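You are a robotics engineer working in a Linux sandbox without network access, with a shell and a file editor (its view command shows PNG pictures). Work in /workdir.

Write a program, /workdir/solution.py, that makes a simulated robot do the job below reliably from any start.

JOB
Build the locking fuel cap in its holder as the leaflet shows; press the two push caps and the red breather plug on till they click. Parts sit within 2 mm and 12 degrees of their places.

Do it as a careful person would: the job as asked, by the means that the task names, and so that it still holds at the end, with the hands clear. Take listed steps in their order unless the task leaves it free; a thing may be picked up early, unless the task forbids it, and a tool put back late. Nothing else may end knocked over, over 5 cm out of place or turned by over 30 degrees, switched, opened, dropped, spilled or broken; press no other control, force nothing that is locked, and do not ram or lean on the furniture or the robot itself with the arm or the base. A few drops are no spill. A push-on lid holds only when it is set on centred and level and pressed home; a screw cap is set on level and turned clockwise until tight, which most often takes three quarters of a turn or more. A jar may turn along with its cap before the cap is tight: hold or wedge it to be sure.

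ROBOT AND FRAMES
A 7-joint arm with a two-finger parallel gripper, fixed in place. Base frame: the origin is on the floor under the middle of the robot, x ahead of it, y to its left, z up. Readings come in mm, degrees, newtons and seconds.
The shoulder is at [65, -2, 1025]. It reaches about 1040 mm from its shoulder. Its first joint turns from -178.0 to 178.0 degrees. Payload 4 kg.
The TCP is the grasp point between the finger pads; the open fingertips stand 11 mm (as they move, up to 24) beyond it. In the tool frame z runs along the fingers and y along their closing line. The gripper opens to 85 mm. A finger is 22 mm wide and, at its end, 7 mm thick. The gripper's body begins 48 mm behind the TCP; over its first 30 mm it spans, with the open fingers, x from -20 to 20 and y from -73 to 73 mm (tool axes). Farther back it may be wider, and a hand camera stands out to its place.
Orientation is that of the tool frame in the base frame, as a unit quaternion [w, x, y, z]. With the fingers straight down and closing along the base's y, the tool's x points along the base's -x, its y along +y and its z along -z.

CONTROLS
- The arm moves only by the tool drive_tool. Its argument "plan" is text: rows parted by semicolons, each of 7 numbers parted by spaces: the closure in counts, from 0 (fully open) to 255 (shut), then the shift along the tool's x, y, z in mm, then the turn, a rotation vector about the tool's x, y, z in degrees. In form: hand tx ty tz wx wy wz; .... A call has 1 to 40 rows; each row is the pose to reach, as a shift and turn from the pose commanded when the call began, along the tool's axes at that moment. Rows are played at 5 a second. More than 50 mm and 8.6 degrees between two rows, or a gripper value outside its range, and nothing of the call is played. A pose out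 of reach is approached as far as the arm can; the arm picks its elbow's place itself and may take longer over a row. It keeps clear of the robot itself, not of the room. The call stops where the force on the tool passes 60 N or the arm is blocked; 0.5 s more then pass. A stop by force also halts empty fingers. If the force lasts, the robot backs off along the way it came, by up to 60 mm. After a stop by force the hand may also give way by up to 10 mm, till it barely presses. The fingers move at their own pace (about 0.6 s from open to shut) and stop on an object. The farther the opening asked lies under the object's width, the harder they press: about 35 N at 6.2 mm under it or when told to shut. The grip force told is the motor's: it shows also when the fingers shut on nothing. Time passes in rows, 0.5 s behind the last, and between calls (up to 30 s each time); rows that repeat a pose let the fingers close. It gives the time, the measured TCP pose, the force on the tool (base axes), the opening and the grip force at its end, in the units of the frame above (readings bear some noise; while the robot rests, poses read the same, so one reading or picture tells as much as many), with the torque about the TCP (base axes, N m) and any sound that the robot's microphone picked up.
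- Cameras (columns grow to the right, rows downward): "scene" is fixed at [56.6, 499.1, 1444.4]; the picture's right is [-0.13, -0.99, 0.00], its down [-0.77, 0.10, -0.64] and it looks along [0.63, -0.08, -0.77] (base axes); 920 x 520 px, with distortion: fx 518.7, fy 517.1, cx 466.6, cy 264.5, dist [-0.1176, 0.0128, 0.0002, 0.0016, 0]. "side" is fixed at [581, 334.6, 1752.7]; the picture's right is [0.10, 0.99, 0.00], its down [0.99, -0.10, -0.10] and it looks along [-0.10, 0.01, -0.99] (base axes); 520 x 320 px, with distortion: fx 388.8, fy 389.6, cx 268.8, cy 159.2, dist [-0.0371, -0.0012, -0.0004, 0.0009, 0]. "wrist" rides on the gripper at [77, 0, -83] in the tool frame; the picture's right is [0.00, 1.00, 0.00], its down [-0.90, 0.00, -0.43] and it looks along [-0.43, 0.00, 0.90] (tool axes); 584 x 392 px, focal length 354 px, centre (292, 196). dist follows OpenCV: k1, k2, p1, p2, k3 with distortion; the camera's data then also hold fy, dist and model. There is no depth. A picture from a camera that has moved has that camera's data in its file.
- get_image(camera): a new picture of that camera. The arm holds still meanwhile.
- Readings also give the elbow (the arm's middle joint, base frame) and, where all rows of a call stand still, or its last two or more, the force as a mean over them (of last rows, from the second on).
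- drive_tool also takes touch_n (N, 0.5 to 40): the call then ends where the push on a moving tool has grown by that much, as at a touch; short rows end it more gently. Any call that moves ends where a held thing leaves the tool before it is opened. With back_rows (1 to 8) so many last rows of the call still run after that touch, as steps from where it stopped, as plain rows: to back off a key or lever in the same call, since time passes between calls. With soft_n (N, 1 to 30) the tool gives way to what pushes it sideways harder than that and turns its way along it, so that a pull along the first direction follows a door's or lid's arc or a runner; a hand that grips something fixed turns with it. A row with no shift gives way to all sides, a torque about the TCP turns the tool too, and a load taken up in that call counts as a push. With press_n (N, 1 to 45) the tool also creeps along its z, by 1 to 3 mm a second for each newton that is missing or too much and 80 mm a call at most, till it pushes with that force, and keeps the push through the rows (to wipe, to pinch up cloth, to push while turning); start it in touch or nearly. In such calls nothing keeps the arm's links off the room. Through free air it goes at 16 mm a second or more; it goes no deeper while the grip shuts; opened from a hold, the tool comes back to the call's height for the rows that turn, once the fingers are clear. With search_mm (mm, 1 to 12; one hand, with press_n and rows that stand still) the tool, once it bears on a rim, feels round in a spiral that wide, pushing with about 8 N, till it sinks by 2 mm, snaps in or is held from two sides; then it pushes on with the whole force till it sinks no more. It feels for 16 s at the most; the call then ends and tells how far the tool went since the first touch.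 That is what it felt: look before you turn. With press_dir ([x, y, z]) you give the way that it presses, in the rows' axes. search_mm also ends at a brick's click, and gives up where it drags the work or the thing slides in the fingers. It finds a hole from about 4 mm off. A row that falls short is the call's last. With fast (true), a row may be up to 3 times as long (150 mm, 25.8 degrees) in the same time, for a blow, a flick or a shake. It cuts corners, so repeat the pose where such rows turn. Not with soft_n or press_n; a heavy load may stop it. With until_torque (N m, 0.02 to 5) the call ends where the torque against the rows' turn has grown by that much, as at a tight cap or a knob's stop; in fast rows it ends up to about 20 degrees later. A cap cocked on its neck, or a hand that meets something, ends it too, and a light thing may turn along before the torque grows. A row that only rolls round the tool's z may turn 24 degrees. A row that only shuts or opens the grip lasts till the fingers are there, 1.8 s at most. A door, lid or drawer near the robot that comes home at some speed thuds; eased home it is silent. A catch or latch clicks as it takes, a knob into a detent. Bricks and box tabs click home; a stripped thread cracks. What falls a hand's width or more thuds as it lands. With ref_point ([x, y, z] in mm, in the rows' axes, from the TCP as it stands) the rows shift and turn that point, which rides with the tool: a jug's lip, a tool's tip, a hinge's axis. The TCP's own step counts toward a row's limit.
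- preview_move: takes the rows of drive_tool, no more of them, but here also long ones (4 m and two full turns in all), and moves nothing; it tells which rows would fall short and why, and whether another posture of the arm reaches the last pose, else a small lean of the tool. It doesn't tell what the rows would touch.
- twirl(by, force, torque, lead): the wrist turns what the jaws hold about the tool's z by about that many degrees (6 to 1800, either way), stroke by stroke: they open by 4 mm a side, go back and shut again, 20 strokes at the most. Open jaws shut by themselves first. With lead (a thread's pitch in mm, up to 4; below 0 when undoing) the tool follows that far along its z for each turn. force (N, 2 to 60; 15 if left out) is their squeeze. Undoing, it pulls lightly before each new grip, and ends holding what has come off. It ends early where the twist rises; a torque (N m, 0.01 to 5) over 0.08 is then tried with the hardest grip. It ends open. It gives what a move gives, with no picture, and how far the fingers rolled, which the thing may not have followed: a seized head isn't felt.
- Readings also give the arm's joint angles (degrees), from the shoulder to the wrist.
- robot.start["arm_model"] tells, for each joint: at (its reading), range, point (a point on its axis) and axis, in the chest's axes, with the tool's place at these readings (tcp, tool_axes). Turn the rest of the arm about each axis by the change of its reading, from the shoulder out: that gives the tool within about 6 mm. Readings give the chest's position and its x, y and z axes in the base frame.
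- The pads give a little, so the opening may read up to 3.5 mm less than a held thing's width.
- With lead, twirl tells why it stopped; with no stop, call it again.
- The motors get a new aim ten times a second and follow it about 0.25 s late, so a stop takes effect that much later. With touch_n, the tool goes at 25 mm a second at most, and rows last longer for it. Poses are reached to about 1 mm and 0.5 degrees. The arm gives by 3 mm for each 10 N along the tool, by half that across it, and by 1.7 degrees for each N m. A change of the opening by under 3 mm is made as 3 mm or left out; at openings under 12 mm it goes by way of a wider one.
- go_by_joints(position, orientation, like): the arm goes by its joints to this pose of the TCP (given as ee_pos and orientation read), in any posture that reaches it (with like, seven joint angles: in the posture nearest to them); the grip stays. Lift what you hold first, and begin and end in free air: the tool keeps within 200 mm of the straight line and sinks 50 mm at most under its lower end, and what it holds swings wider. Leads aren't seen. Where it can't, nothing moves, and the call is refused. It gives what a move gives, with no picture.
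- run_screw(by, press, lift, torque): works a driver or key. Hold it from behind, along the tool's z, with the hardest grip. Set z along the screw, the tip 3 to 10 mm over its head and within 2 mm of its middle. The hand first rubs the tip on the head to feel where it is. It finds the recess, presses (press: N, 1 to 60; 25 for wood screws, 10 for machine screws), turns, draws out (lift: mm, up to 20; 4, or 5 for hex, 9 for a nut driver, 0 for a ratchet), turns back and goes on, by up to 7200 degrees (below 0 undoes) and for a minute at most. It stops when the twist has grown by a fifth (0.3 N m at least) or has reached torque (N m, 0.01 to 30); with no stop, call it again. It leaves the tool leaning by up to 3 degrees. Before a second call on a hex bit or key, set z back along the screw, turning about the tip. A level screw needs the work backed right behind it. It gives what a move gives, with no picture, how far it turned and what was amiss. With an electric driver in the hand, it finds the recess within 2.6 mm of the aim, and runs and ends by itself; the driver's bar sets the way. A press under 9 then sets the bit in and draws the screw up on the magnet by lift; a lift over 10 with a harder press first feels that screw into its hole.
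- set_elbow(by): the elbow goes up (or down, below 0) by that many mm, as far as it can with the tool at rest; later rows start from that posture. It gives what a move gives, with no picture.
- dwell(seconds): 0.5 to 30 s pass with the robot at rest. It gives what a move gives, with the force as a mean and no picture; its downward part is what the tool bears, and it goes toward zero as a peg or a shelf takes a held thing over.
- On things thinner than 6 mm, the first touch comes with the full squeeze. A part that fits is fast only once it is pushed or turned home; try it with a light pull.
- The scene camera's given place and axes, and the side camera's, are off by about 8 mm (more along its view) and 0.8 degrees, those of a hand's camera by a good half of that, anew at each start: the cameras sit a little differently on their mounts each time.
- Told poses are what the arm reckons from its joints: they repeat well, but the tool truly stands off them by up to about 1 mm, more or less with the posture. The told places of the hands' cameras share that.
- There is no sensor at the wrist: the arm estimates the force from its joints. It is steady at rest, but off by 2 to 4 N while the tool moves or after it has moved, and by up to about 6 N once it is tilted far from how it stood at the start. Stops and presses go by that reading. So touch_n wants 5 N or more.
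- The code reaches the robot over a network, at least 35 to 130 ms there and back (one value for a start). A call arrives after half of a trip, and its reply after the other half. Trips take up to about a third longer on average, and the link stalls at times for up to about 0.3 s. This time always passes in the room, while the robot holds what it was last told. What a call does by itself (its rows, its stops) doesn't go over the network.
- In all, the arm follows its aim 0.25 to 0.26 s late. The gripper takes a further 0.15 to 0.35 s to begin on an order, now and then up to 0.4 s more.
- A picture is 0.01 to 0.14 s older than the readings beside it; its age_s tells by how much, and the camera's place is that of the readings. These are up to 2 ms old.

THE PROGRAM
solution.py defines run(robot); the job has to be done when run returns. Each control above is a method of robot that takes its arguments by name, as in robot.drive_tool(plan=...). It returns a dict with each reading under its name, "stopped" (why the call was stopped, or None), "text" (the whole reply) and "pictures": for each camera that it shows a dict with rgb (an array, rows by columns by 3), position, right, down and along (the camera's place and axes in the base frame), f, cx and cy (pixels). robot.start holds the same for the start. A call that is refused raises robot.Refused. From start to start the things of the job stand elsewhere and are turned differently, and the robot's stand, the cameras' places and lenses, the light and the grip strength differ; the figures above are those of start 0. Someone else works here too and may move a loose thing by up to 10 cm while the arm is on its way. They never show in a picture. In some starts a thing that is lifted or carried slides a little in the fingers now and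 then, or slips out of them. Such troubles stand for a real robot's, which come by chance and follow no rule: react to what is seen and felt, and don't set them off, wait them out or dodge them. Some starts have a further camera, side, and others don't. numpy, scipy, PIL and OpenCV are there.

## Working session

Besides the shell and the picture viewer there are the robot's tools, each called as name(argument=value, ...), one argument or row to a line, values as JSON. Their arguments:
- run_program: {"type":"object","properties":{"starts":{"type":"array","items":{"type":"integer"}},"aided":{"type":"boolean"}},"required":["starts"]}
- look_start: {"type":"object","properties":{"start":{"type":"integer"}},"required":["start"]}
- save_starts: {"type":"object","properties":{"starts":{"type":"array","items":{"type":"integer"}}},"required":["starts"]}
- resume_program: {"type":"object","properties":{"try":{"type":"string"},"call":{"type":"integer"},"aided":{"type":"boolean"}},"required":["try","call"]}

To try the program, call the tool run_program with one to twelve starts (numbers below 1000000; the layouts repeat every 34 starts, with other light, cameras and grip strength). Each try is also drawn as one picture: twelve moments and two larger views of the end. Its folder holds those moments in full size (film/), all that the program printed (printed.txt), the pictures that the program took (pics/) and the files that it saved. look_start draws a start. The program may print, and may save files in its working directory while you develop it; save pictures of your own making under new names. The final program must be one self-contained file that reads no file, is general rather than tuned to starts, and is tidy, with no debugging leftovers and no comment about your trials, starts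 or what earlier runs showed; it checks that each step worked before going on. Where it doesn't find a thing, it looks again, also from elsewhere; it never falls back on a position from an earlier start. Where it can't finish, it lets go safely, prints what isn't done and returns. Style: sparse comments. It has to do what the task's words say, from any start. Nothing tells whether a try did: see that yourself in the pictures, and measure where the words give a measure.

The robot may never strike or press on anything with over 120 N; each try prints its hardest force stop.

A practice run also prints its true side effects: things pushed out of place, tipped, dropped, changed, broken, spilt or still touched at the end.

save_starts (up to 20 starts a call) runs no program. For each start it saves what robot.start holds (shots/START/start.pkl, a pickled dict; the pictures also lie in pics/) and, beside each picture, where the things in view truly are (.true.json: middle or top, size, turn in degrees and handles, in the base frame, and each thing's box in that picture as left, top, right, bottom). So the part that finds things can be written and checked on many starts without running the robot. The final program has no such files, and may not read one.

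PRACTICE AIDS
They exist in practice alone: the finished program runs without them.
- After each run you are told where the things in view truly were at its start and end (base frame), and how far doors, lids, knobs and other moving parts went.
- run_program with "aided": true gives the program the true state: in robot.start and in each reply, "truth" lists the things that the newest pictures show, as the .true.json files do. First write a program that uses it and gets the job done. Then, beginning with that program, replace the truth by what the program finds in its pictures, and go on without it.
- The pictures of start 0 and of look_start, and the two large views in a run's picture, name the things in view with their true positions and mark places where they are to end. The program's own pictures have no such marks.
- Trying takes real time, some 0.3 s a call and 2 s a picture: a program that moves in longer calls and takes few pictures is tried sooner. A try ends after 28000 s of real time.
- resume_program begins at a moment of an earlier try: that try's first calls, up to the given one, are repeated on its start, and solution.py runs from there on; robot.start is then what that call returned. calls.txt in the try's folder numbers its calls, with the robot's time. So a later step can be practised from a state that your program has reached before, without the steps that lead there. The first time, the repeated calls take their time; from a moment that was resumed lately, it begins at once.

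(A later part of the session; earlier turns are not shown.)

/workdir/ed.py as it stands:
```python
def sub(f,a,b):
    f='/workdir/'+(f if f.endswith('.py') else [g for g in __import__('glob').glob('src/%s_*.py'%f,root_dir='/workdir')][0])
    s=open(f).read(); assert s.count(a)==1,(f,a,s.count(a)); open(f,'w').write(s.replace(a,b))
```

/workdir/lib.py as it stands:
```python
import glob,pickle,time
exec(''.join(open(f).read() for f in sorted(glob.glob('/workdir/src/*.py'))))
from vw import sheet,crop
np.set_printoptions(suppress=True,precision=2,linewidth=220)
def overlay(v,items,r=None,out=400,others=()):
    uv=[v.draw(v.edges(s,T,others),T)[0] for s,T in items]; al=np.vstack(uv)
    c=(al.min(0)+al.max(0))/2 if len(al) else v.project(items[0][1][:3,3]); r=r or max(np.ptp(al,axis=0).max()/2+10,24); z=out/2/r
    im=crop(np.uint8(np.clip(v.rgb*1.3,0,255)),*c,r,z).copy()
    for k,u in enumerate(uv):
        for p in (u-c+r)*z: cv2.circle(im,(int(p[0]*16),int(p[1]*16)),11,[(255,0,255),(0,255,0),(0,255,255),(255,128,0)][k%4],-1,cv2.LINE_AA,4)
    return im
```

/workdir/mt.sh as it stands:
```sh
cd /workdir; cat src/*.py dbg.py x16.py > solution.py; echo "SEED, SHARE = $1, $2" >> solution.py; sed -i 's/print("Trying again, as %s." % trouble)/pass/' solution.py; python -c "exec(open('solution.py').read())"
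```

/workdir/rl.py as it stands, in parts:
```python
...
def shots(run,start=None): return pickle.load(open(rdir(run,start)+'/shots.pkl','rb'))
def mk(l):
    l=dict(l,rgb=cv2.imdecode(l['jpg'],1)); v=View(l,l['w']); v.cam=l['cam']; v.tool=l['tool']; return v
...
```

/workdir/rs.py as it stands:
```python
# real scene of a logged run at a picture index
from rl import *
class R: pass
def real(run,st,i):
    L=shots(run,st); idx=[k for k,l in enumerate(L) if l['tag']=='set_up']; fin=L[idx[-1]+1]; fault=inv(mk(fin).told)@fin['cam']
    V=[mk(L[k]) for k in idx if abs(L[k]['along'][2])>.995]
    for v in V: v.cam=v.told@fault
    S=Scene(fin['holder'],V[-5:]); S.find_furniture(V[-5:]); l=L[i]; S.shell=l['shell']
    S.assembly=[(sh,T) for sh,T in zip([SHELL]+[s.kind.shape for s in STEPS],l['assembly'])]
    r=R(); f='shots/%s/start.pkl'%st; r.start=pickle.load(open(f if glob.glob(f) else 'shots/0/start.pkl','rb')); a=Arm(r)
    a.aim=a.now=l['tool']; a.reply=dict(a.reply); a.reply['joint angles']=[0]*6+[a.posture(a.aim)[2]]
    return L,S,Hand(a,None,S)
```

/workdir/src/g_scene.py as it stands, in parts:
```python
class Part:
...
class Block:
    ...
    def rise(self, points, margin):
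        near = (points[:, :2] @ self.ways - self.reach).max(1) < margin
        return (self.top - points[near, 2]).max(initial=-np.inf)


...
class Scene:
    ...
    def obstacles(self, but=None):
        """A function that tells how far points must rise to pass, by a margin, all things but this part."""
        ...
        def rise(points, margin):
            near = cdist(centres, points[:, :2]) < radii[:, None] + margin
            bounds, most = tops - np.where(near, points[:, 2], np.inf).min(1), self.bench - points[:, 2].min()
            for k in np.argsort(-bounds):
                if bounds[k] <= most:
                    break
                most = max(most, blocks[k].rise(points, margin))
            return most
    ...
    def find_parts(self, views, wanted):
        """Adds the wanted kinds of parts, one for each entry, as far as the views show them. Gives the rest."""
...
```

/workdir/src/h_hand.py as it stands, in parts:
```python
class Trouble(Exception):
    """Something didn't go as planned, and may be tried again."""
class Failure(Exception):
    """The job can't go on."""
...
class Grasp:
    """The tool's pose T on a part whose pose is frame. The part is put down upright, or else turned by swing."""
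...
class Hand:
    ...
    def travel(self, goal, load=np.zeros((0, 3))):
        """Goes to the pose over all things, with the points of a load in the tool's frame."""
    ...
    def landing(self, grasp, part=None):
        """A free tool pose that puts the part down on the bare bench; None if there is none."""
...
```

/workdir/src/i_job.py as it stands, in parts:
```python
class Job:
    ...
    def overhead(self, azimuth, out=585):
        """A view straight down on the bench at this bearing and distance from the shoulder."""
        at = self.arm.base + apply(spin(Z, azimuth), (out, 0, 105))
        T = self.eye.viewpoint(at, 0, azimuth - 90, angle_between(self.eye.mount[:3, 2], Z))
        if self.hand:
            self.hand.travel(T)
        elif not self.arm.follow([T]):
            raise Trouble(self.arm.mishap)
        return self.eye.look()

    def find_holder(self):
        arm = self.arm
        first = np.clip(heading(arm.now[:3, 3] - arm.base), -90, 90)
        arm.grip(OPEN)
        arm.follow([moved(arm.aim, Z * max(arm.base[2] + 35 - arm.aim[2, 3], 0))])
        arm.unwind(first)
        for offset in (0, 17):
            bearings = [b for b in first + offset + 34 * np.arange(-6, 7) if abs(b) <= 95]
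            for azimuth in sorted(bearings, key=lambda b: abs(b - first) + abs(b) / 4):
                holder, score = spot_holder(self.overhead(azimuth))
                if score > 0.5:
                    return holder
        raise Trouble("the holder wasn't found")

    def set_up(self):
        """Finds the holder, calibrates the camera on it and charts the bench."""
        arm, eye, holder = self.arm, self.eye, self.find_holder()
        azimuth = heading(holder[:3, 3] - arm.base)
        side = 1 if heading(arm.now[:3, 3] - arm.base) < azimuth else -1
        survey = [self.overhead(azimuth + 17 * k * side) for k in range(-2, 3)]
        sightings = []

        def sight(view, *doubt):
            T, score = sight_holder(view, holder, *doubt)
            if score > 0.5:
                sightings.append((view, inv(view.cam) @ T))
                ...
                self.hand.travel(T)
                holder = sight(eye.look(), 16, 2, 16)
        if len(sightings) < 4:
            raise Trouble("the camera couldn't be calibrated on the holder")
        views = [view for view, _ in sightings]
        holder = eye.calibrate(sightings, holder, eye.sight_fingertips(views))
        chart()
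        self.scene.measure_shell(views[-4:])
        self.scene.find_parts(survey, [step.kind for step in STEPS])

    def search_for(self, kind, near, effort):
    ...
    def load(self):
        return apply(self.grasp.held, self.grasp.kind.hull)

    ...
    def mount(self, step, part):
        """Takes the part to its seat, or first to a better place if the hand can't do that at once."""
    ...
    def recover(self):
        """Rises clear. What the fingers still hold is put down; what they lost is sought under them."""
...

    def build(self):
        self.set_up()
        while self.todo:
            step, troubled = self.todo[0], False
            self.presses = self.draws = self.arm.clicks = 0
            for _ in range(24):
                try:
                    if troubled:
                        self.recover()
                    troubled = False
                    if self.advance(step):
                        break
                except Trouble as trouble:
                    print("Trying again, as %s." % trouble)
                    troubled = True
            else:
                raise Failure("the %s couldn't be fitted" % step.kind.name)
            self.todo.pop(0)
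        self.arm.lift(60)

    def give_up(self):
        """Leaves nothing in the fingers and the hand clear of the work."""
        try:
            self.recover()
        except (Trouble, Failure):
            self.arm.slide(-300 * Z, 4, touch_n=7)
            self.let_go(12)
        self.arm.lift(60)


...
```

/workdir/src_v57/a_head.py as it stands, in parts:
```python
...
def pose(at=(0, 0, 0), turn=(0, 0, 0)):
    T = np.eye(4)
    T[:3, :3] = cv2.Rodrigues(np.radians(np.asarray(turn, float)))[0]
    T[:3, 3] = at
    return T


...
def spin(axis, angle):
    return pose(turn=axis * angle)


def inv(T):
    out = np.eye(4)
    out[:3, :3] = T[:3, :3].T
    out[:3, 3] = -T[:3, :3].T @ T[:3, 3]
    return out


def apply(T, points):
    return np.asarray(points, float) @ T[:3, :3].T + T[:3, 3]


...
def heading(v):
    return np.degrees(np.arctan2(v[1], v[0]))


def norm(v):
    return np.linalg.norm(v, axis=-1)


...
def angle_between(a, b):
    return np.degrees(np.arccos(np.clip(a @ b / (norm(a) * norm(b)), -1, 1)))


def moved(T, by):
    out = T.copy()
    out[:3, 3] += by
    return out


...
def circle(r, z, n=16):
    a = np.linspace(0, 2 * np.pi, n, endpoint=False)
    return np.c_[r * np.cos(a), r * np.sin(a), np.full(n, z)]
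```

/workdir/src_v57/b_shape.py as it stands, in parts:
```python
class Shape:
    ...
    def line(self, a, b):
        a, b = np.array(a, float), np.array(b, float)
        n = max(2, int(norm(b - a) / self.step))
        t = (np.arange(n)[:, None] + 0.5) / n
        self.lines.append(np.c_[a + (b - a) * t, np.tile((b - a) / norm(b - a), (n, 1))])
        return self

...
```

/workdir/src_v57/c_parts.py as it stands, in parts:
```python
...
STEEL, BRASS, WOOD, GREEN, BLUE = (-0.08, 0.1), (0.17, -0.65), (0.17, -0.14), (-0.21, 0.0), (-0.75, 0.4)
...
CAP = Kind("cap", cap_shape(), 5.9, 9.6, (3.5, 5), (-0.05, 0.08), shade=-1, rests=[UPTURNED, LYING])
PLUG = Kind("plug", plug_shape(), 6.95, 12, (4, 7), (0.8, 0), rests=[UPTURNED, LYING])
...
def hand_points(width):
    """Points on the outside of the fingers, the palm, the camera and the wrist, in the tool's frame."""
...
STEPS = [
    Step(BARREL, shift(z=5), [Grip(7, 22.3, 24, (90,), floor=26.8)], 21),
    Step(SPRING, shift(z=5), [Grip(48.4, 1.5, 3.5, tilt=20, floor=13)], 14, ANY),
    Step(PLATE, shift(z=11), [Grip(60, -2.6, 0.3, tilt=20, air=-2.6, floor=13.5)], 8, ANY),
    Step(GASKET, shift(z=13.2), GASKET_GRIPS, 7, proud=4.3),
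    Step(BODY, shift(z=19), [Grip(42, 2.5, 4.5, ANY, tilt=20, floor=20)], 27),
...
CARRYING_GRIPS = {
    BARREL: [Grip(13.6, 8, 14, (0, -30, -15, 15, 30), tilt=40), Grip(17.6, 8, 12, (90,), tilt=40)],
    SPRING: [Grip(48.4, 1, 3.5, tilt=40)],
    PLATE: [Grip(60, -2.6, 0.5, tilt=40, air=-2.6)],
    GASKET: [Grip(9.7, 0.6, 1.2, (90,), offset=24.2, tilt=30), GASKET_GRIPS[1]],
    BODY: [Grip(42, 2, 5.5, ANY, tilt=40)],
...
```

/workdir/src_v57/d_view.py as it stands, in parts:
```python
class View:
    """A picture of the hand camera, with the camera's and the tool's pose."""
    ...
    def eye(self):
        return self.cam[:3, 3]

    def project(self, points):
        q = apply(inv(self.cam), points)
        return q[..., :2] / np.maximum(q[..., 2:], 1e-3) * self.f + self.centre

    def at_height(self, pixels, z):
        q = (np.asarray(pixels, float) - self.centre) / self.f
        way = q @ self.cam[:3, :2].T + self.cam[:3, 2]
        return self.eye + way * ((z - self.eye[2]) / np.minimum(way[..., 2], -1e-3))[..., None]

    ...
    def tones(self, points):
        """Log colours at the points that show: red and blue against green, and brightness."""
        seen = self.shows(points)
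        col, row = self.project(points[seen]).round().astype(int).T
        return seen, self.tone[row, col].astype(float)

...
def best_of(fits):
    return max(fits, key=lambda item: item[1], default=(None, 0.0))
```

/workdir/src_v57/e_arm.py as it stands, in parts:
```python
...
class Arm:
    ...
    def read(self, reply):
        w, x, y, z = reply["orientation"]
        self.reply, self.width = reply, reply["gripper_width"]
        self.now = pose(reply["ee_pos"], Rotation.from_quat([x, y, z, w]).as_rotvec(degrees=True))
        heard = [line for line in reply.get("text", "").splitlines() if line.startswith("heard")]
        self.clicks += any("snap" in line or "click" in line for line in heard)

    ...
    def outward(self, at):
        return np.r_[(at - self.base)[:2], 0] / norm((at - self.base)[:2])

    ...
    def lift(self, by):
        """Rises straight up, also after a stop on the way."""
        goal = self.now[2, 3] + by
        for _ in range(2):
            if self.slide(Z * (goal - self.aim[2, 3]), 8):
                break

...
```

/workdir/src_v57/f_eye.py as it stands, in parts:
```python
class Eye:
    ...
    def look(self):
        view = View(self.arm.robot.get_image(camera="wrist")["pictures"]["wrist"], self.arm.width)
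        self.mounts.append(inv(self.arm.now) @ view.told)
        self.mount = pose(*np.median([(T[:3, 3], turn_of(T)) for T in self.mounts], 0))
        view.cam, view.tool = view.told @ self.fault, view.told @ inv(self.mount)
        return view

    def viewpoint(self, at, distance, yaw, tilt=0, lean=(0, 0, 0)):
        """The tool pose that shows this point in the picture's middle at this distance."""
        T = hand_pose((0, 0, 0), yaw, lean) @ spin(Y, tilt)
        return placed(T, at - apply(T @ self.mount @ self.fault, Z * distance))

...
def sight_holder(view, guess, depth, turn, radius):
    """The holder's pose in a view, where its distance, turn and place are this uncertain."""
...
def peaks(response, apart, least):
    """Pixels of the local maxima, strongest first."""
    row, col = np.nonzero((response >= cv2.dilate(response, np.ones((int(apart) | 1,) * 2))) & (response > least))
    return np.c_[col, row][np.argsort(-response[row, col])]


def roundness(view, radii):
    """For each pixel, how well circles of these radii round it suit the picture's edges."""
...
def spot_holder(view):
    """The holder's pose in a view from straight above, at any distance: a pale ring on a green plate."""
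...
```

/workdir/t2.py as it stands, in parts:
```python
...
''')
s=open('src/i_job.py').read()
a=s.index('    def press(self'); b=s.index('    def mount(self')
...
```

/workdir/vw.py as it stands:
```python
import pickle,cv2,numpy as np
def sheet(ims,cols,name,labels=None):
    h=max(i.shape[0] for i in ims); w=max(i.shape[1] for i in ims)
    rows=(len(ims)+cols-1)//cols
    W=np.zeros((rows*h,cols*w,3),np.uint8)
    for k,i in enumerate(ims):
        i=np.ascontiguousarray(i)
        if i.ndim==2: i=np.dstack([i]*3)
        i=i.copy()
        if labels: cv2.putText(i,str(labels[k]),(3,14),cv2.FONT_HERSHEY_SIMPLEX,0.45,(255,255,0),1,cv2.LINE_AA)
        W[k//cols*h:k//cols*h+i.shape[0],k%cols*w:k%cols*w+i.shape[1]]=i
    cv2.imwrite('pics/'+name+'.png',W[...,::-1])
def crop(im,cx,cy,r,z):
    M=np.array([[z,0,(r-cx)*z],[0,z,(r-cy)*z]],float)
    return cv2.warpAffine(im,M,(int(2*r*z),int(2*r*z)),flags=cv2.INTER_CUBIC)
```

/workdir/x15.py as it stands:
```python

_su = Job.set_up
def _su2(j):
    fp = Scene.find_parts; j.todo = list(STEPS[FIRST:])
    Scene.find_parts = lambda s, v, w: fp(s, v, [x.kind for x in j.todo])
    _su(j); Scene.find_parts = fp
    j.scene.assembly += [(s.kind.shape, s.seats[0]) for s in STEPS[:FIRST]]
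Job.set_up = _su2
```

View /workdir/pics/a.png

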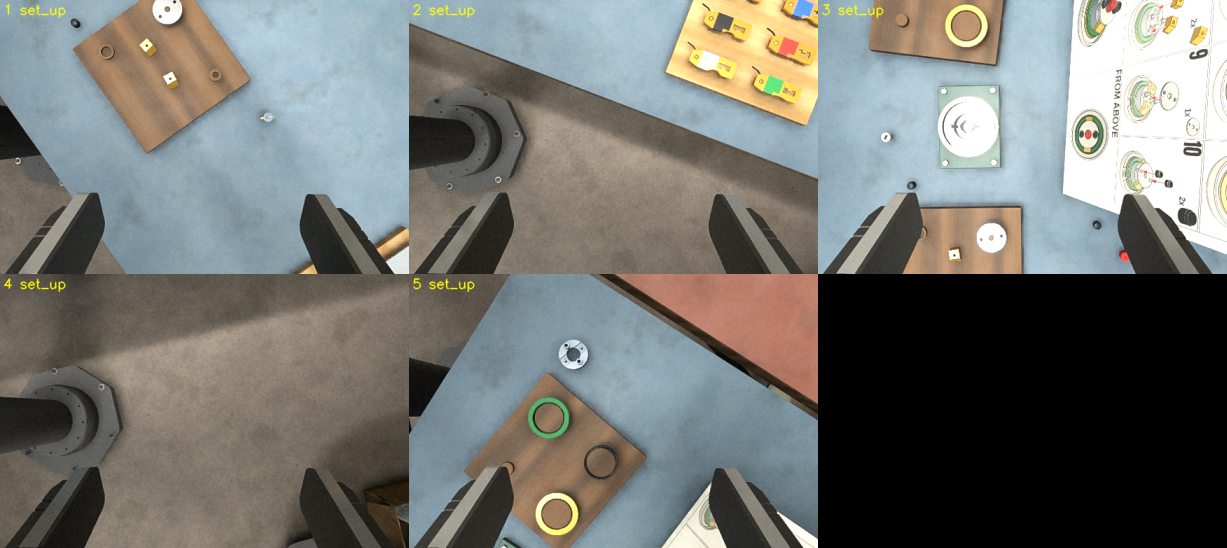

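```bash
cd /workdir && export OMP_NUM_THREADS=1 OPENBLAS_NUM_THREADS=1 && python - <<'E'
from rl import *
L=shots('062',310); v=mk(L[3])
cv2.imwrite('pics/a.png',cv2.resize(v.rgb[80:290,130:430,::-1],None,fx=3.5,fy=3.5,interpolation=cv2.INTER_CUBIC))
view=v
for distance in np.geomspace(220, 700, 40):
    response = roundness(view, view.f / distance * np.array([44, 39.5]))
    for k,pixel in enumerate(peaks(response, 30, 0.2)[:6]):
        at = view.at_height(pixel, view.eye[2] - distance)
        ring, plate = view.tones(at + circle(42, 0, 32))[1], view.tones(at + circle(49, -8, 32))[1]
        if len(ring) > 24 and len(plate) > 24:
            contrast = plate - np.median(ring, 0)
            green = (norm(contrast[:, :2] - GREEN) < 0.12) & (contrast[:, 2] < -0.2)
            if norm(pixel-(214,181))<12 or green.mean()>.2: print('%.0f'%distance,k,pixel,'%.2f'%response[pixel[1], pixel[0]],green.mean(),np.median(contrast,0))
print(sight_holder(v,pose((416,359,740),Z*-45),24,4,20))
E
```

```text
279 1 [211 173] 0.34 0.0 [-0.    0.09  0.03]
296 0 [217 191] 0.40 0.0 [-0.01  0.03  0.02]
296 1 [217 170] 0.40 0.0 [-0.02  0.04  0.01]
305 0 [217 189] 0.44 0.0 [-0.01  0.02 -0.04]
305 1 [216 172] 0.43 0.0 [-0.02  0.   -0.01]
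314 0 [214 181] 0.50 0.0 [-0.02  0.    0.02]
324 0 [214 181] 0.56 0.0 [-0.03 -0.    0.02]
333 0 [218 181] 0.57 0.0 [-0.05 -0.02 -0.08]
343 0 [217 182] 0.65 0.0625 [-0.07 -0.04 -0.22]
354 0 [216 181] 0.65 0.03125 [-0.09 -0.06 -0.41]
364 0 [215 181] 0.71 0.09375 [-0.08 -0.06 -0.41]
375 0 [214 181] 0.59 0.03125 [-0.06 -0.05 -0.38]
387 0 [217 182] 0.56 0.03125 [-0.04 -0.01 -0.28]
398 0 [216 182] 0.47 0.0 [-0.01 -0.01 -0.05]
410 3 [216 176] 0.40 0.0 [-0.   -0.02 -0.22]
423 1 [382 191] 0.48 0.21875 [-0.    0.01  0.25]
423 2 [214 180] 0.41 0.0 [-0. -0.  0.]
435 1 [384 191] 0.54 0.21875 [-0.    0.02  0.16]
448 1 [384 190] 0.59 0.21875 [-0.    0.01  0.17]
448 2 [218 170] 0.38 0.0 [-0.   -0.01 -0.07]
448 3 [218 191] 0.35 0.0 [-0.   -0.01 -0.02]
490 3 [204 177] 0.37 0.0 [-0.  0.  0.]
505 3 [207 178] 0.36 0.0 [0. 0. 0.]
520 4 [206 178] 0.39 0.0 [0.   0.   0.01]
(array([[  0.7 ,   0.71,   0.  , 414.38],
       [ -0.71,   0.7 ,   0.  , 360.82],
       [ -0.  ,  -0.  ,   1.  , 750.23],
       [  0.  ,   0.  ,   0.  ,   1.  ]]), np.float64(0.7415434920341238))
```

View /workdir/pics/a.png

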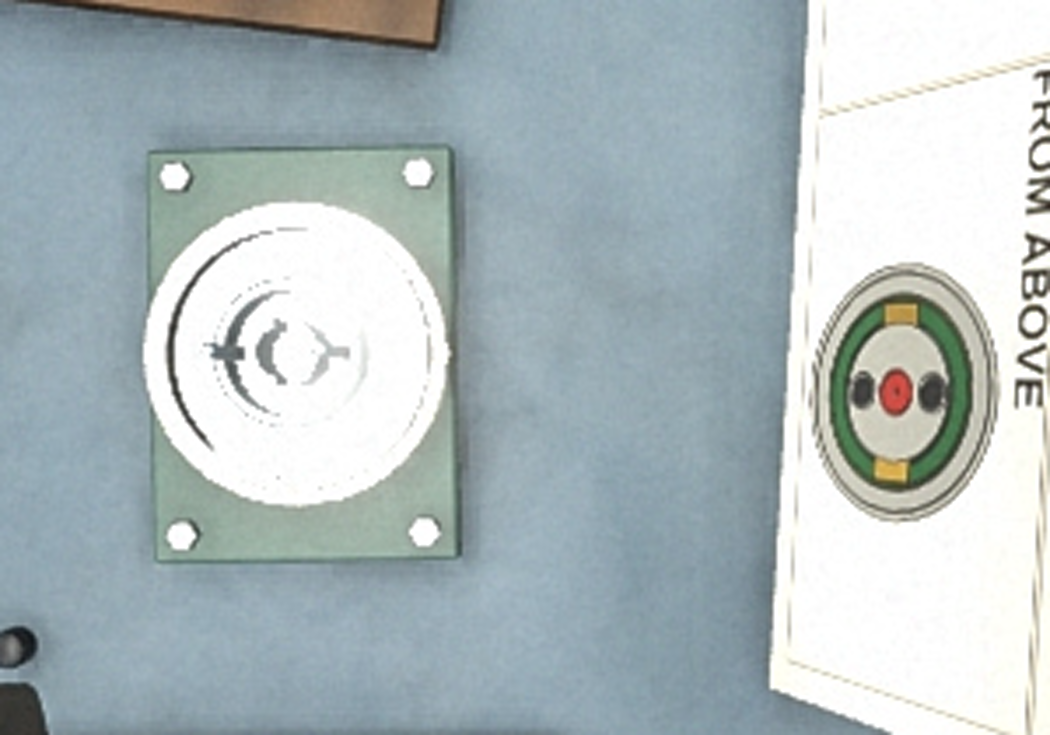

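```bash
cd /workdir && export OMP_NUM_THREADS=1 OPENBLAS_NUM_THREADS=1 && python - <<'E'
from ed import sub
sub('f','''                green = (norm(contrast[:, :2] - GREEN) < 0.12) & (contrast[:, 2] < -0.2)
                rings.append((response[pixel[1], pixel[0]] * green.mean(), at - 16 * Z))
    fits = []
    for score, at in sorted(rings, key=lambda item: -item[0])[:3]:
        if score > 0.1:
''','''                # Glare can wash the green out, so it only adds to the score.
                merit = (contrast[:, 2] < -0.15) * np.where(norm(contrast[:, :2] - GREEN) < 0.12, 1, 0.35)
                rings.append((response[pixel[1], pixel[0]] * merit.mean(), at - 16 * Z))
    fits, tried = [], []
    for score, at in sorted(rings, key=lambda item: -item[0]):
        if score > 0.1 and len(tried) < 8 and sum(norm(view.project(at) - pixel) < 15 for pixel in tried) < 2:
            tried.append(view.project(at))
''')
E
cat > hs.py <<'E'
from lib import *
import json,sys,os
for d in sorted(glob.glob('runs/05[4-8]_start*')+glob.glob('runs/062_start*'))[int(sys.argv[1])::2]:
    V=[]
    for f in sorted(glob.glob(d+'/pics/*_wrist.json'),key=lambda f:int(f.split('/')[-1].split('_')[0]))[2:11]:
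        c=json.load(open(f))
        if c['along'][2]>-.995: continue
        c['rgb']=cv2.imread(f[:-4]+'png')[...,::-1]; V.append(View(c,85))
    out=[]; t=time.time()
    for v in V[:5]:
        v.tool=v.told@inv(pose((77,0,-83))@np.r_[np.c_[[0,1,0],[-.9,0,-.435],[-.435,0,.9],[0,0,0]],[[0,0,0,1]]])
        T,s=spot_holder(v); out.append('-' if T is None else '%.2f(%.0f,%.0f,%.0f)'%(s,*T[:3,3]) if s>.38 else '%.2f'%s)
    print(d[5:],' '.join(out),'%.1fs'%((time.time()-t)/max(len(out),1)),flush=True)
E
(timeout 500 python hs.py 0 > o1.txt &  timeout 500 python hs.py 1 > o2.txt; wait); cat o1.txt o2.txt
```

```text
054_start1000 0.86(504,309,742) 0.54(434,284,400) 0.88(504,310,743) 0.89(502,312,736) 0.84(501,314,741) 2.1s
054_start1002 0.89(593,250,733) - 0.89(591,250,736) 0.89(593,250,733) 0.88(595,249,731) 2.0s
054_start1004 0.59(169,305,472) 0.88(485,282,737) - 0.88(484,283,741) 0.88(485,282,737) 1.9s
054_start1006 - 0.84(524,252,740) 0.52(693,254,399) 0.88(526,251,743) 0.90(523,253,736) 1.6s
054_start1008 0.81(450,398,735) 0.51(314,464,589) 0.77(450,396,735) 0.82(450,397,734) 0.86(453,396,741) 1.8s
054_start1010 - 0.82(558,427,738) - 0.45(553,512,561) 0.78(558,427,739) 1.3s
055_start1008 0.81(450,398,735) 0.51(315,464,592) 0.77(449,396,735) 0.82(450,397,734) 0.86(452,397,739) 1.9s
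057_start1012 - 0.84(526,252,728) 0.52(538,373,567) 0.84(527,254,731) 0.86(525,252,728) 2.0s
057_start1014 0.90(598,254,748) - 0.67(591,273,679) 0.88(598,257,744) 0.90(598,258,743) 1.9s
057_start1016 - 0.86(590,327,736) - 0.70(588,342,688) 0.85(590,326,734) 1.6s
057_start1018 0.87(587,325,744) 0.59(419,493,562) 0.59(649,295,605) 0.85(586,326,745) 0.55(559,384,618) 2.1s
057_start1020 0.52(233,493,557) 0.82(558,354,741) - 0.62(549,372,675) 0.84(559,354,738) 1.9s
057_start1022 0.51(603,282,397) - 0.88(524,324,737) 0.53(318,477,557) 0.87(524,323,736) 1.8s
058_start1023 - 0.86(556,354,752) - 0.60(545,376,676) 0.84(557,354,750) 1.6s
058_start1025 0.65(315,308,557) 0.87(555,284,735) - 0.89(555,284,736) 0.88(556,283,731) 2.3s
058_start1027 0.55(633,262,395) - 0.79(593,324,752) 0.52(541,332,505) 0.53(444,407,620) 1.8s
058_start1029 0.82(529,469,752) 0.46(320,463,549) 0.51(220,504,481) 0.84(528,467,749) 0.43(752,474,399) 1.9s
058_start1031 0.54(162,363,573) 0.87(526,318,747) - 0.85(524,318,745) 0.87(527,319,746) 1.7s
058_start1033 0.82(555,355,740) 0.53(467,399,592) 0.58(566,343,692) 0.76(555,356,738) 0.68(549,365,711) 3.2s
062_start301 0.88(491,429,752) - 0.55(675,403,396) 0.90(491,429,749) 0.62(512,411,665) 2.3s
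062_start310 - - 0.74(414,361,750) - 0.53(170,442,577) 1.6s
062_start322 - - 0.83(595,253,738) - 0.88(595,253,736) 1.7s
054_start1001 0.45(343,379,605) 0.70(484,356,739) - 0.84(484,356,746) 0.74(484,356,739) 1.8s
054_start1003 0.55(287,555,566) 0.83(520,397,742) - 0.59(508,416,674) 0.83(519,399,737) 2.0s
054_start1005 0.62(282,498,562) 0.87(523,396,743) 0.50(238,499,564) 0.60(541,377,663) 0.89(522,395,742) 2.2s
054_start1007 0.86(483,282,734) - 0.84(483,283,737) 0.88(482,282,734) 0.83(484,281,737) 2.0s
054_start1009 0.90(591,256,750) - 0.86(591,256,750) 0.88(590,255,748) 0.74(593,244,725) 2.0s
054_start1011 0.80(416,366,739) 0.55(204,488,552) 0.82(416,366,739) 0.82(417,364,737) 0.88(419,363,741) 2.0s
056_start1008 0.83(450,396,732) - 0.84(449,396,737) 0.81(450,397,732) 0.86(453,396,741) 1.3s
057_start1013 0.81(488,361,743) 0.51(265,498,552) 0.84(486,362,746) 0.82(489,361,742) 0.84(492,360,749) 2.6s
057_start1015 - 0.87(490,428,736) 0.60(336,554,550) 0.72(496,423,713) 0.90(489,428,735) 2.4s
057_start1017 0.57(234,655,552) 0.87(426,432,732) - 0.89(426,429,735) 0.77(425,432,732) 1.7s
057_start1019 0.53(505,323,593) 0.73(590,245,734) - 0.74(588,245,736) 0.75(591,245,736) 1.9s
057_start1021 0.54(296,519,553) 0.83(523,393,740) 0.50(221,527,536) 0.72(528,387,716) 0.83(524,393,734) 2.4s
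057_start1042 - - 0.85(449,392,734) - 0.89(449,393,740) 1.3s
058_start1024 0.55(374,416,609) 0.89(414,354,738) 0.55(463,415,401) 0.84(412,355,743) 0.88(413,354,738) 2.1s
058_start1026 - 0.75(596,249,737) - 0.73(596,250,736) 0.72(595,251,736) 1.6s
058_start1028 0.87(556,288,727) - 0.89(557,288,731) 0.88(556,288,726) 0.89(557,287,725) 2.0s
058_start1030 0.88(560,286,747) 0.55(275,333,587) 0.88(561,285,744) 0.88(560,287,747) 0.85(560,285,751) 2.3s
058_start1032 - 0.80(558,290,749) - 0.80(559,288,749) 0.81(561,291,749) 1.7s
062_start1027 0.54(632,263,395) - 0.80(593,324,752) 0.50(504,371,601) 0.54(442,408,598) 1.9s
062_start305 - 0.74(599,255,737) - 0.75(599,254,736) 0.75(598,257,733) 1.4s
062_start316 0.52(479,374,595) 0.86(567,283,733) - 0.85(565,280,737) 0.86(567,283,734) 1.9s
```

```bash
cd /workdir && export OMP_NUM_THREADS=1 OPENBLAS_NUM_THREADS=1 && awk '$1>=495 && $1<=566' runs/062_start301/log.txt | grep -v "fit pic\|lag" | cut -c1-330; python rl.py 062 301 146-154
```

```text
 495   887    . {'touch_n': 7} z 806.0 F [1.9, 0.7, 1.3] w 41.6  
 499   892  advance ======== 8 cover
 504   900    examine_seat -> 0.84 d [0.03 0.18 0.26] tilt 0 pic 142 TRUE d[ 0.1 -0.2  0.5] yaw -45.0 tilt 0 foot 785.0
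 504   900  advance ======== 9 cap
 509   910    examine -> cap 0.97 at [541.24 110.6  739.91] yaw -0 tilt 0 TRUE d[ 0.8 -0.6  0.3] yaw -34.0 tilt 0 foot 740.0 pic 144
 509   910   take risk 0 tilt 0 yaw -165 open 26 give 1.5 cost 3 swing 0 posture [238.76  38.52   2.04]
 514   918    . {'touch_n': 8} z 766.4 F [0.7, 2.6, 1.2] w 25.9  
 516   920     grip 2.8 -> w 12.0 f 24.3 z 766.8
 517   921   take -> w 12.0 f 24.3
 520   927   DROP cap [509.67 479.72 739.91]
 521   928  advance ======== 9 cap
 526   936    examine -> cap 0.85 at [510.35 479.36 739.91] yaw -0 tilt 0 TRUE d[ 0.6 -0.4  0.3] yaw -43.0 tilt 0 foot 740.0 pic 149
 526   936   relocate 
 526   936    take risk 3 tilt 0 yaw -135 open 26 give 3.0 cost 21 swing 0 posture [68.51 65.2  -1.78]
 531   946     . {'touch_n': 8} z 765.8 F [0.4, 1.0, 0.5] w 25.6  
 533   948      grip 2.8 -> w 12.0 f 20.8 z 765.9
 534   949    take -> w 12.0 f 20.8
 534   949    put_down 
 535   951     . {} z 831.6 F [1.6, 0.9, 2.0] w 12.0 stopped in row 7: the arm was blocked (hand on something outside); the commanded pose is now the measured one ['stopped in row 7: the arm was blocked (hand on something outside); the commanded pose is now the measured one']
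 535   951     TROUBLE the arm was stopped pic 151
 535   951  recover 
 536   953   put_down 
 538   957    . {'touch_n': 7} z 767.9 F [0.8, 0.0, 2.2] w 12.0 stopped in row 8: the force on the tool changed by as much as was asked; the commanded pose now lies on the row's line, as far along as the tool got ["stopped in row 8: the force on the tool changed by as much as was asked; the commanded pose now lies on the row's l
 542   962   put_down -> cap 0.00 at [454.84 340.29 741.89] yaw 45 tilt 0 TRUE d[ 56.2 138.7  -1.7] yaw -43.0 tilt 0 foot 740.0
 542   962  advance ======== 9 cap
 547   969    examine -> cap 0.97 at [455.09 341.56 739.91] yaw -0 tilt 0 TRUE d[-0.1  0.4  0.3] yaw -40.0 tilt 0 foot 740.0 pic 153
 547   969   take risk 0 tilt 0 yaw -135 open 26 give 1.5 cost 3 swing 0 posture [210.37  42.29   4.14]
 552   978    . {'touch_n': 8} z 773.7 F [-0.1, 1.7, 2.7] w 25.9 stopped in row 6: the force on the tool changed by as much as was asked; the commanded pose now lies on the row's line, as far along as the tool got ["stopped in row 6: the force on the tool changed by as much as was asked; the commanded pose now lies on the row's 
 552   978    TROUBLE the fingers met something beside the cap pic 154
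 552   978  recover 
 554   980  advance ======== 9 cap
 559   987    measure_boards -> [(array([623.22, 263.82]), np.float64(44.9)), (array([347.22, 575.22]), np.float64(61.2)), ([624.0, 264.0, 751.0], -45.0), ([348.0, 576.0, 751.0], -29.0)]
 559   987    examine -> cap 0.97 at [455.   341.51 739.91] yaw -0 tilt 0 TRUE d[-0.   0.5  0.3] yaw -40.0 tilt 0 foot 740.0 pic 156
 559   987   take risk 0 tilt 0 yaw -105 open 26 give 1.5 cost 4 swing 0 posture [210.47  42.28  34.14]
 564   995    . {'touch_n': 8} z 773.6 F [0.8, 0.6, 1.3] w 25.9 stopped in row 6: the force on the tool changed by as much as was asked; the commanded pose now lies on the row's line, as far along as the tool got ["stopped in row 6: the force on the tool changed by as much as was asked; the commanded pose now lies on the row's l
 564   995    TROUBLE the fingers met something beside the cap pic 157
 564   995  recover 
 566   998  advance ======== 9 cap
```

View /workdir/pics/a.png

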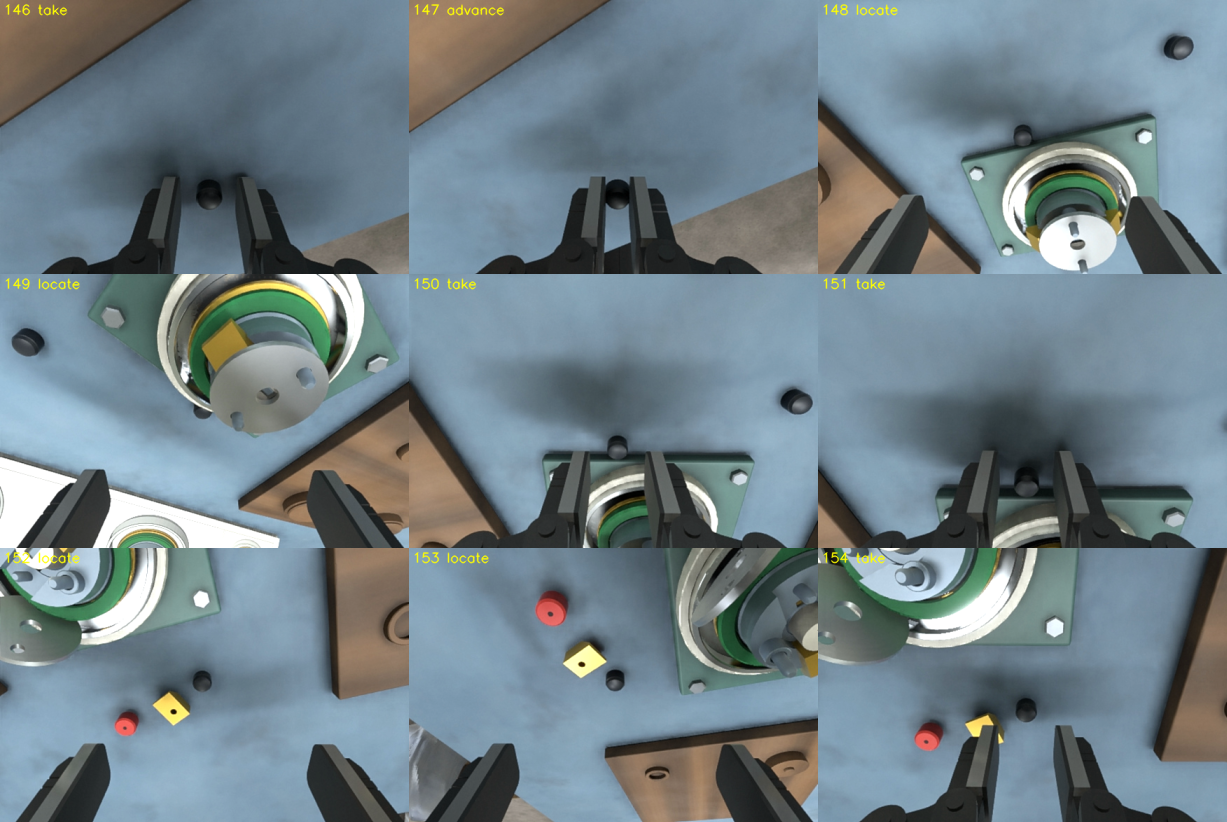

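```bash
cd /workdir && export OMP_NUM_THREADS=1 OPENBLAS_NUM_THREADS=1 && cat > tv.py <<'E'
from rs import *
L,S,H=real('062',301,151); a=H.arm
a.base[:2]=a.base[:2]; print('base',a.base)
S.loose=[Part(CAP,pose((598,434,740))),Part(PLUG,pose((404,370,740)))]
g=Grasp(CAP,pose((510.35,479.36,739.91)),a.aim,CARRYING_GRIPS[CAP][0],0)
a.aim=a.now=moved(a.aim,28*Z); a.width=12
T=H.landing(g); print('start',a.aim[:3,3],'landing',T[:3,3],'shell',S.shell[:3,3])
load=apply(g.held,CAP.hull); rise=S.obstacles()
def follow(poses):
    for s,e in zip([a.aim]+poses,poses): print(e[:3,3],'worst overlap %.0f'%max(rise(apply(P,np.vstack([hand_points(12),load])),0) for P in a.line(s,e,3)))
    return True
a.follow=follow
H.travel(moved(T,18*Z),load)
E
python tv.py; python - <<'E'
from ed import sub
sub('h','''            rows = [moved(T, -arm.outward(T[:3, 3]) * by) for T, by in zip(direct, bulge)]
''','''            knots = [moved(T, -arm.outward(T[:3, 3]) * by) for T, by in zip(direct, bulge)]
            rows = knots[:1] + [T for start, end in zip(knots, knots[1:]) for T in arm.line(start, end, 41)]
''')
E
echo; python tv.py
```

```text
base [  60.1   -0.1 1024.7]
start [515.9  484.71 793.6 ] landing [459.29 345.03 765.6 ] shell [485.9  430.16 747.93]
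[515.9  484.71 794.13] worst overlap -29
[431.06 377.78 791.63] worst overlap 26
[401.49 331.29 788.6 ] worst overlap -14
[399.16 311.65 788.1 ] worst overlap -22
[459.29 345.03 785.6 ] worst overlap -20
[459.29 345.03 783.6 ] worst overlap -18

base [  60.1   -0.1 1024.7]
start [515.9  484.71 793.6 ] landing [459.29 345.03 765.6 ] shell [485.9  430.16 747.93]
[515.9  484.71 830.21] worst overlap -31
[501.75 449.79 830.22] worst overlap -11
[487.6  414.87 827.72] worst overlap -10
[473.44 379.95 825.22] worst overlap -9
[459.29 345.03 816.29] worst overlap -40
[459.29 345.03 783.6 ] worst overlap -18
```

```bash
cd /workdir && export OMP_NUM_THREADS=1 OPENBLAS_NUM_THREADS=1 && cp src_v57/f_eye.py src/f_eye.py && python - <<'E'
from ed import sub
sub('f','''                green = (norm(contrast[:, :2] - GREEN) < 0.12) & (contrast[:, 2] < -0.2)
                rings.append((response[pixel[1], pixel[0]] * green.mean(), at - 16 * Z))
''','''                green = (norm(contrast[:, :2] - GREEN) < 0.12) | (norm(contrast[:, :2] - GREEN_IN_GLARE) < 0.055)
                rings.append((response[pixel[1], pixel[0]] * np.mean(green & (contrast[:, 2] < -0.2)), at - 16 * Z))
''')
sub('c','''STEEL, BRASS, WOOD, GREEN, BLUE = (-0.08, 0.1), (0.17, -0.65), (0.17, -0.14), (-0.21, 0.0), (-0.75, 0.4)
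''','''STEEL, BRASS, WOOD, BLUE = (-0.08, 0.1), (0.17, -0.65), (0.17, -0.14), (-0.75, 0.4)
GREEN, GREEN_IN_GLARE = (-0.21, 0.0), (-0.09, -0.03)
''')
E
(timeout 500 python hs.py 0 > o1.txt &  timeout 500 python hs.py 1 > o2.txt; wait); cat o1.txt o2.txt | sed 's/([0-9]*,[0-9]*,\(7[2-5][0-9]\))//g; s/_start/:/' | tr '\n' '|'
```

```text
054:1000 0.86 - 0.88 0.89 0.84 1.6s|054:1002 0.89 - 0.89 0.89 0.88 1.6s|054:1004 - 0.88 - 0.88 0.88 1.5s|054:1006 - 0.84 - 0.88 0.90 1.4s|054:1008 0.81 - 0.77 0.82 0.86 1.7s|054:1010 - 0.82 - 0.45(553,512,561) 0.78 1.3s|055:1008 0.81 - 0.77 0.82 0.86 1.6s|057:1012 - 0.84 - 0.85 0.86 1.4s|057:1014 0.90 - 0.67(591,273,679) 0.88 0.90 1.5s|057:1016 - 0.86 - 0.70(588,342,688) 0.85 1.4s|057:1018 0.87 - 0.59(649,295,605) 0.85 - 1.4s|057:1020 - 0.82 - 0.62(549,372,675) 0.84 1.3s|057:1022 - - 0.88 - 0.87 1.2s|058:1023 - 0.86 - 0.60(545,376,676) 0.84 1.3s|058:1025 - 0.87 - 0.89 0.88 1.3s|058:1027 - - 0.79 - - 1.0s|058:1029 0.82 - - 0.84 - 1.1s|058:1031 - 0.87 - 0.85 0.87 1.2s|058:1033 0.82 - 0.58(566,343,692) 0.76 0.68(549,365,711) 1.5s|062:301 0.88 - - 0.90 0.62(512,411,665) 1.3s|062:310 - - 0.74 - - 0.9s|062:322 - - 0.84 - 0.88 1.1s|054:1001 - 0.70 - 0.84 0.74 1.5s|054:1003 - 0.83 - 0.59(508,416,674) 0.83 1.4s|054:1005 - 0.87 - 0.60(541,377,663) 0.89 1.6s|054:1007 0.87 - 0.84 0.88 0.85 1.7s|054:1009 0.90 - 0.86 0.88 0.74 1.6s|054:1011 0.80 - 0.82 0.82 0.88 1.7s|056:1008 0.83 - 0.84 0.81 0.86 1.6s|057:1013 0.81 - 0.84 0.82 0.84 1.6s|057:1015 - 0.87 - 0.72(496,423,713) 0.90 1.5s|057:1017 - 0.87 - 0.89 0.77 1.3s|057:1019 - 0.73 - 0.74 0.75 1.3s|057:1021 - 0.83 - 0.72(528,387,716) 0.83 1.4s|057:1042 - - 0.85 - 0.89 1.1s|058:1024 - 0.89 - 0.84 0.88 1.3s|058:1026 - 0.75 - 0.73 0.72 1.2s|058:1028 0.87 - 0.89 0.88 0.89 1.5s|058:1030 0.88 - 0.88 0.88 0.85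 1.5s|058:1032 - 0.80 - 0.80 0.81 1.3s|062:1027 - - 0.80 - - 0.9s|062:305 - 0.74 - 0.75 0.75 1.2s|062:316 - 0.86 - 0.85 0.87 1.2s|
```

```bash
cd /workdir && export OMP_NUM_THREADS=1 OPENBLAS_NUM_THREADS=1 && python - <<'E'
from ed import sub
sub('i','''        """A view straight down on the bench at this bearing and distance from the shoulder."""
        at = self.arm.base + apply(spin(Z, azimuth), (out, 0, 105))
        T = self.eye.viewpoint(at, 0, azimuth - 90, angle_between(self.eye.mount[:3, 2], Z))
        if self.hand:
            self.hand.travel(T)
        elif not self.arm.follow([T]):
            raise Trouble(self.arm.mishap)
        return self.eye.look()
''','''        """A view straight down on the bench at this bearing and distance from the shoulder, reached in an arc."""
        start = heading(self.arm.now[:3, 3] - self.arm.base)
        for bearing in np.linspace(start, azimuth, int(abs(azimuth - start) / 50) + 2)[1:]:
            at = self.arm.base + apply(spin(Z, bearing), (out, 0, 105))
            T = self.eye.viewpoint(at, 0, bearing - 90, angle_between(self.eye.mount[:3, 2], Z))
            if self.hand:
                self.hand.travel(T)
            elif not self.arm.follow([T]):
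                raise Trouble(self.arm.mishap)
        return self.eye.look()
''')
sub('i','''                if score > 0.5:
                    return holder
''','''                if score > 0.5:
                    # At the picture's edge its distance is easily misjudged, so it gets a look from right above.
                    centred = self.overhead(heading(holder[:3, 3] - arm.base))
                    holder, score = best_of([(holder, score), spot_holder(centred)])
                if score > 0.58:
                    return holder
''')
sub('i','''        arm, eye, holder = self.arm, self.eye, self.find_holder()
''','''        self.hand, self.eye.fault = None, np.eye(4)
        arm, eye, holder = self.arm, self.eye, self.find_holder()
''')
sub('i','''        self.scene.find_parts(survey, [step.kind for step in STEPS])
''','''        self.scene.find_parts(survey, [step.kind for step in self.todo])
        return True
''')
s=open('src/i_job.py').read()
a=s.index('    def build(self):'); b=s.index('    def give_up')
s=s[:a]+'''    def persist(self, times, action, *arguments):
        """Repeats the action, recovering from troubles, till it gives True. False if it never does."""
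        troubled = False
        for _ in range(times):
            try:
                if troubled:
                    self.recover()
                troubled = False
                if action(*arguments):
                    return True
            except Trouble as trouble:
                print("Trying again, as %s." % trouble)
                troubled = True
        return False

    def build(self):
        if not self.persist(3, self.set_up):
            raise Failure("the bench couldn't be surveyed")
        while self.todo:
            self.presses = self.draws = self.arm.clicks = 0
            if not self.persist(24, self.advance, self.todo[0]):
                raise Failure("the %s couldn't be fitted" % self.todo[0].kind.name)
            self.todo.pop(0)
        self.arm.lift(60)

'''+s[b:]
open('src/i_job.py','w').write(s)
E
sed -i 's/    _su(j); Scene.find_parts = fp/    _su(j); Scene.find_parts = fp/; s/for s in STEPS\[:FIRST\]\]$/for s in STEPS[:FIRST]]; return True/' x15.py
cat > wb.py <<'E'
from rl import *
import os
for d in sorted(glob.glob('runs/0[56]*_start*')):
    if not os.path.exists(d+'/shots.pkl'): continue
    L=pickle.load(open(d+'/shots.pkl','rb')); idx=[k for k,l in enumerate(L) if l['tag']=='set_up']
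    if idx[-1]+1>=len(L): continue
    fin=L[idx[-1]+1]; fault=inv(mk(fin).told)@fin['cam']
    V=[mk(L[k]) for k in idx if abs(L[k]['along'][2])>.995][-5:]
    for v in V: v.cam=v.told@fault
    P=apply(fin['holder'],circle(42,16.7,40)); T=np.vstack([v.tones(P)[1] for v in V]); ok=T[:,2]<np.log(245)
    C=np.vstack([mk(L[k]).tones(P)[1] for k in idx[-4:]]); okc=C[:,2]<np.log(245)
    if ok.mean()<.8: print(d[5:],len(T),'unsat %.2f'%ok.mean(),np.median(T[:,:2],0),np.median(T[ok,:2],0),'close',okc.mean().round(2),np.median(C[okc,:2],0))
E
timeout 500 python wb.py 2>&1 | grep -v Warn
```

```text
052_start223 99 unsat 0.61 [ 0.01 -0.11] [ 0.02 -0.12] close 0.86 [ 0.01 -0.13]
052_start236 92 unsat 0.79 [-0.04 -0.07] [-0.04 -0.07] close 0.98 [-0.05 -0.07]
053_start236 93 unsat 0.75 [-0.04 -0.07] [-0.04 -0.07] close 1.0 [-0.05 -0.08]
055_start1008 119 unsat 0.74 [ 0.05 -0.05] [ 0.05 -0.06] close 0.98 [ 0.06 -0.07]
056_start1008 117 unsat 0.63 [ 0.05 -0.05] [ 0.06 -0.06] close 0.97 [ 0.06 -0.07]
```

```bash
cd /workdir && ./mt.sh 1 1.0
```

```text
(no output)
```

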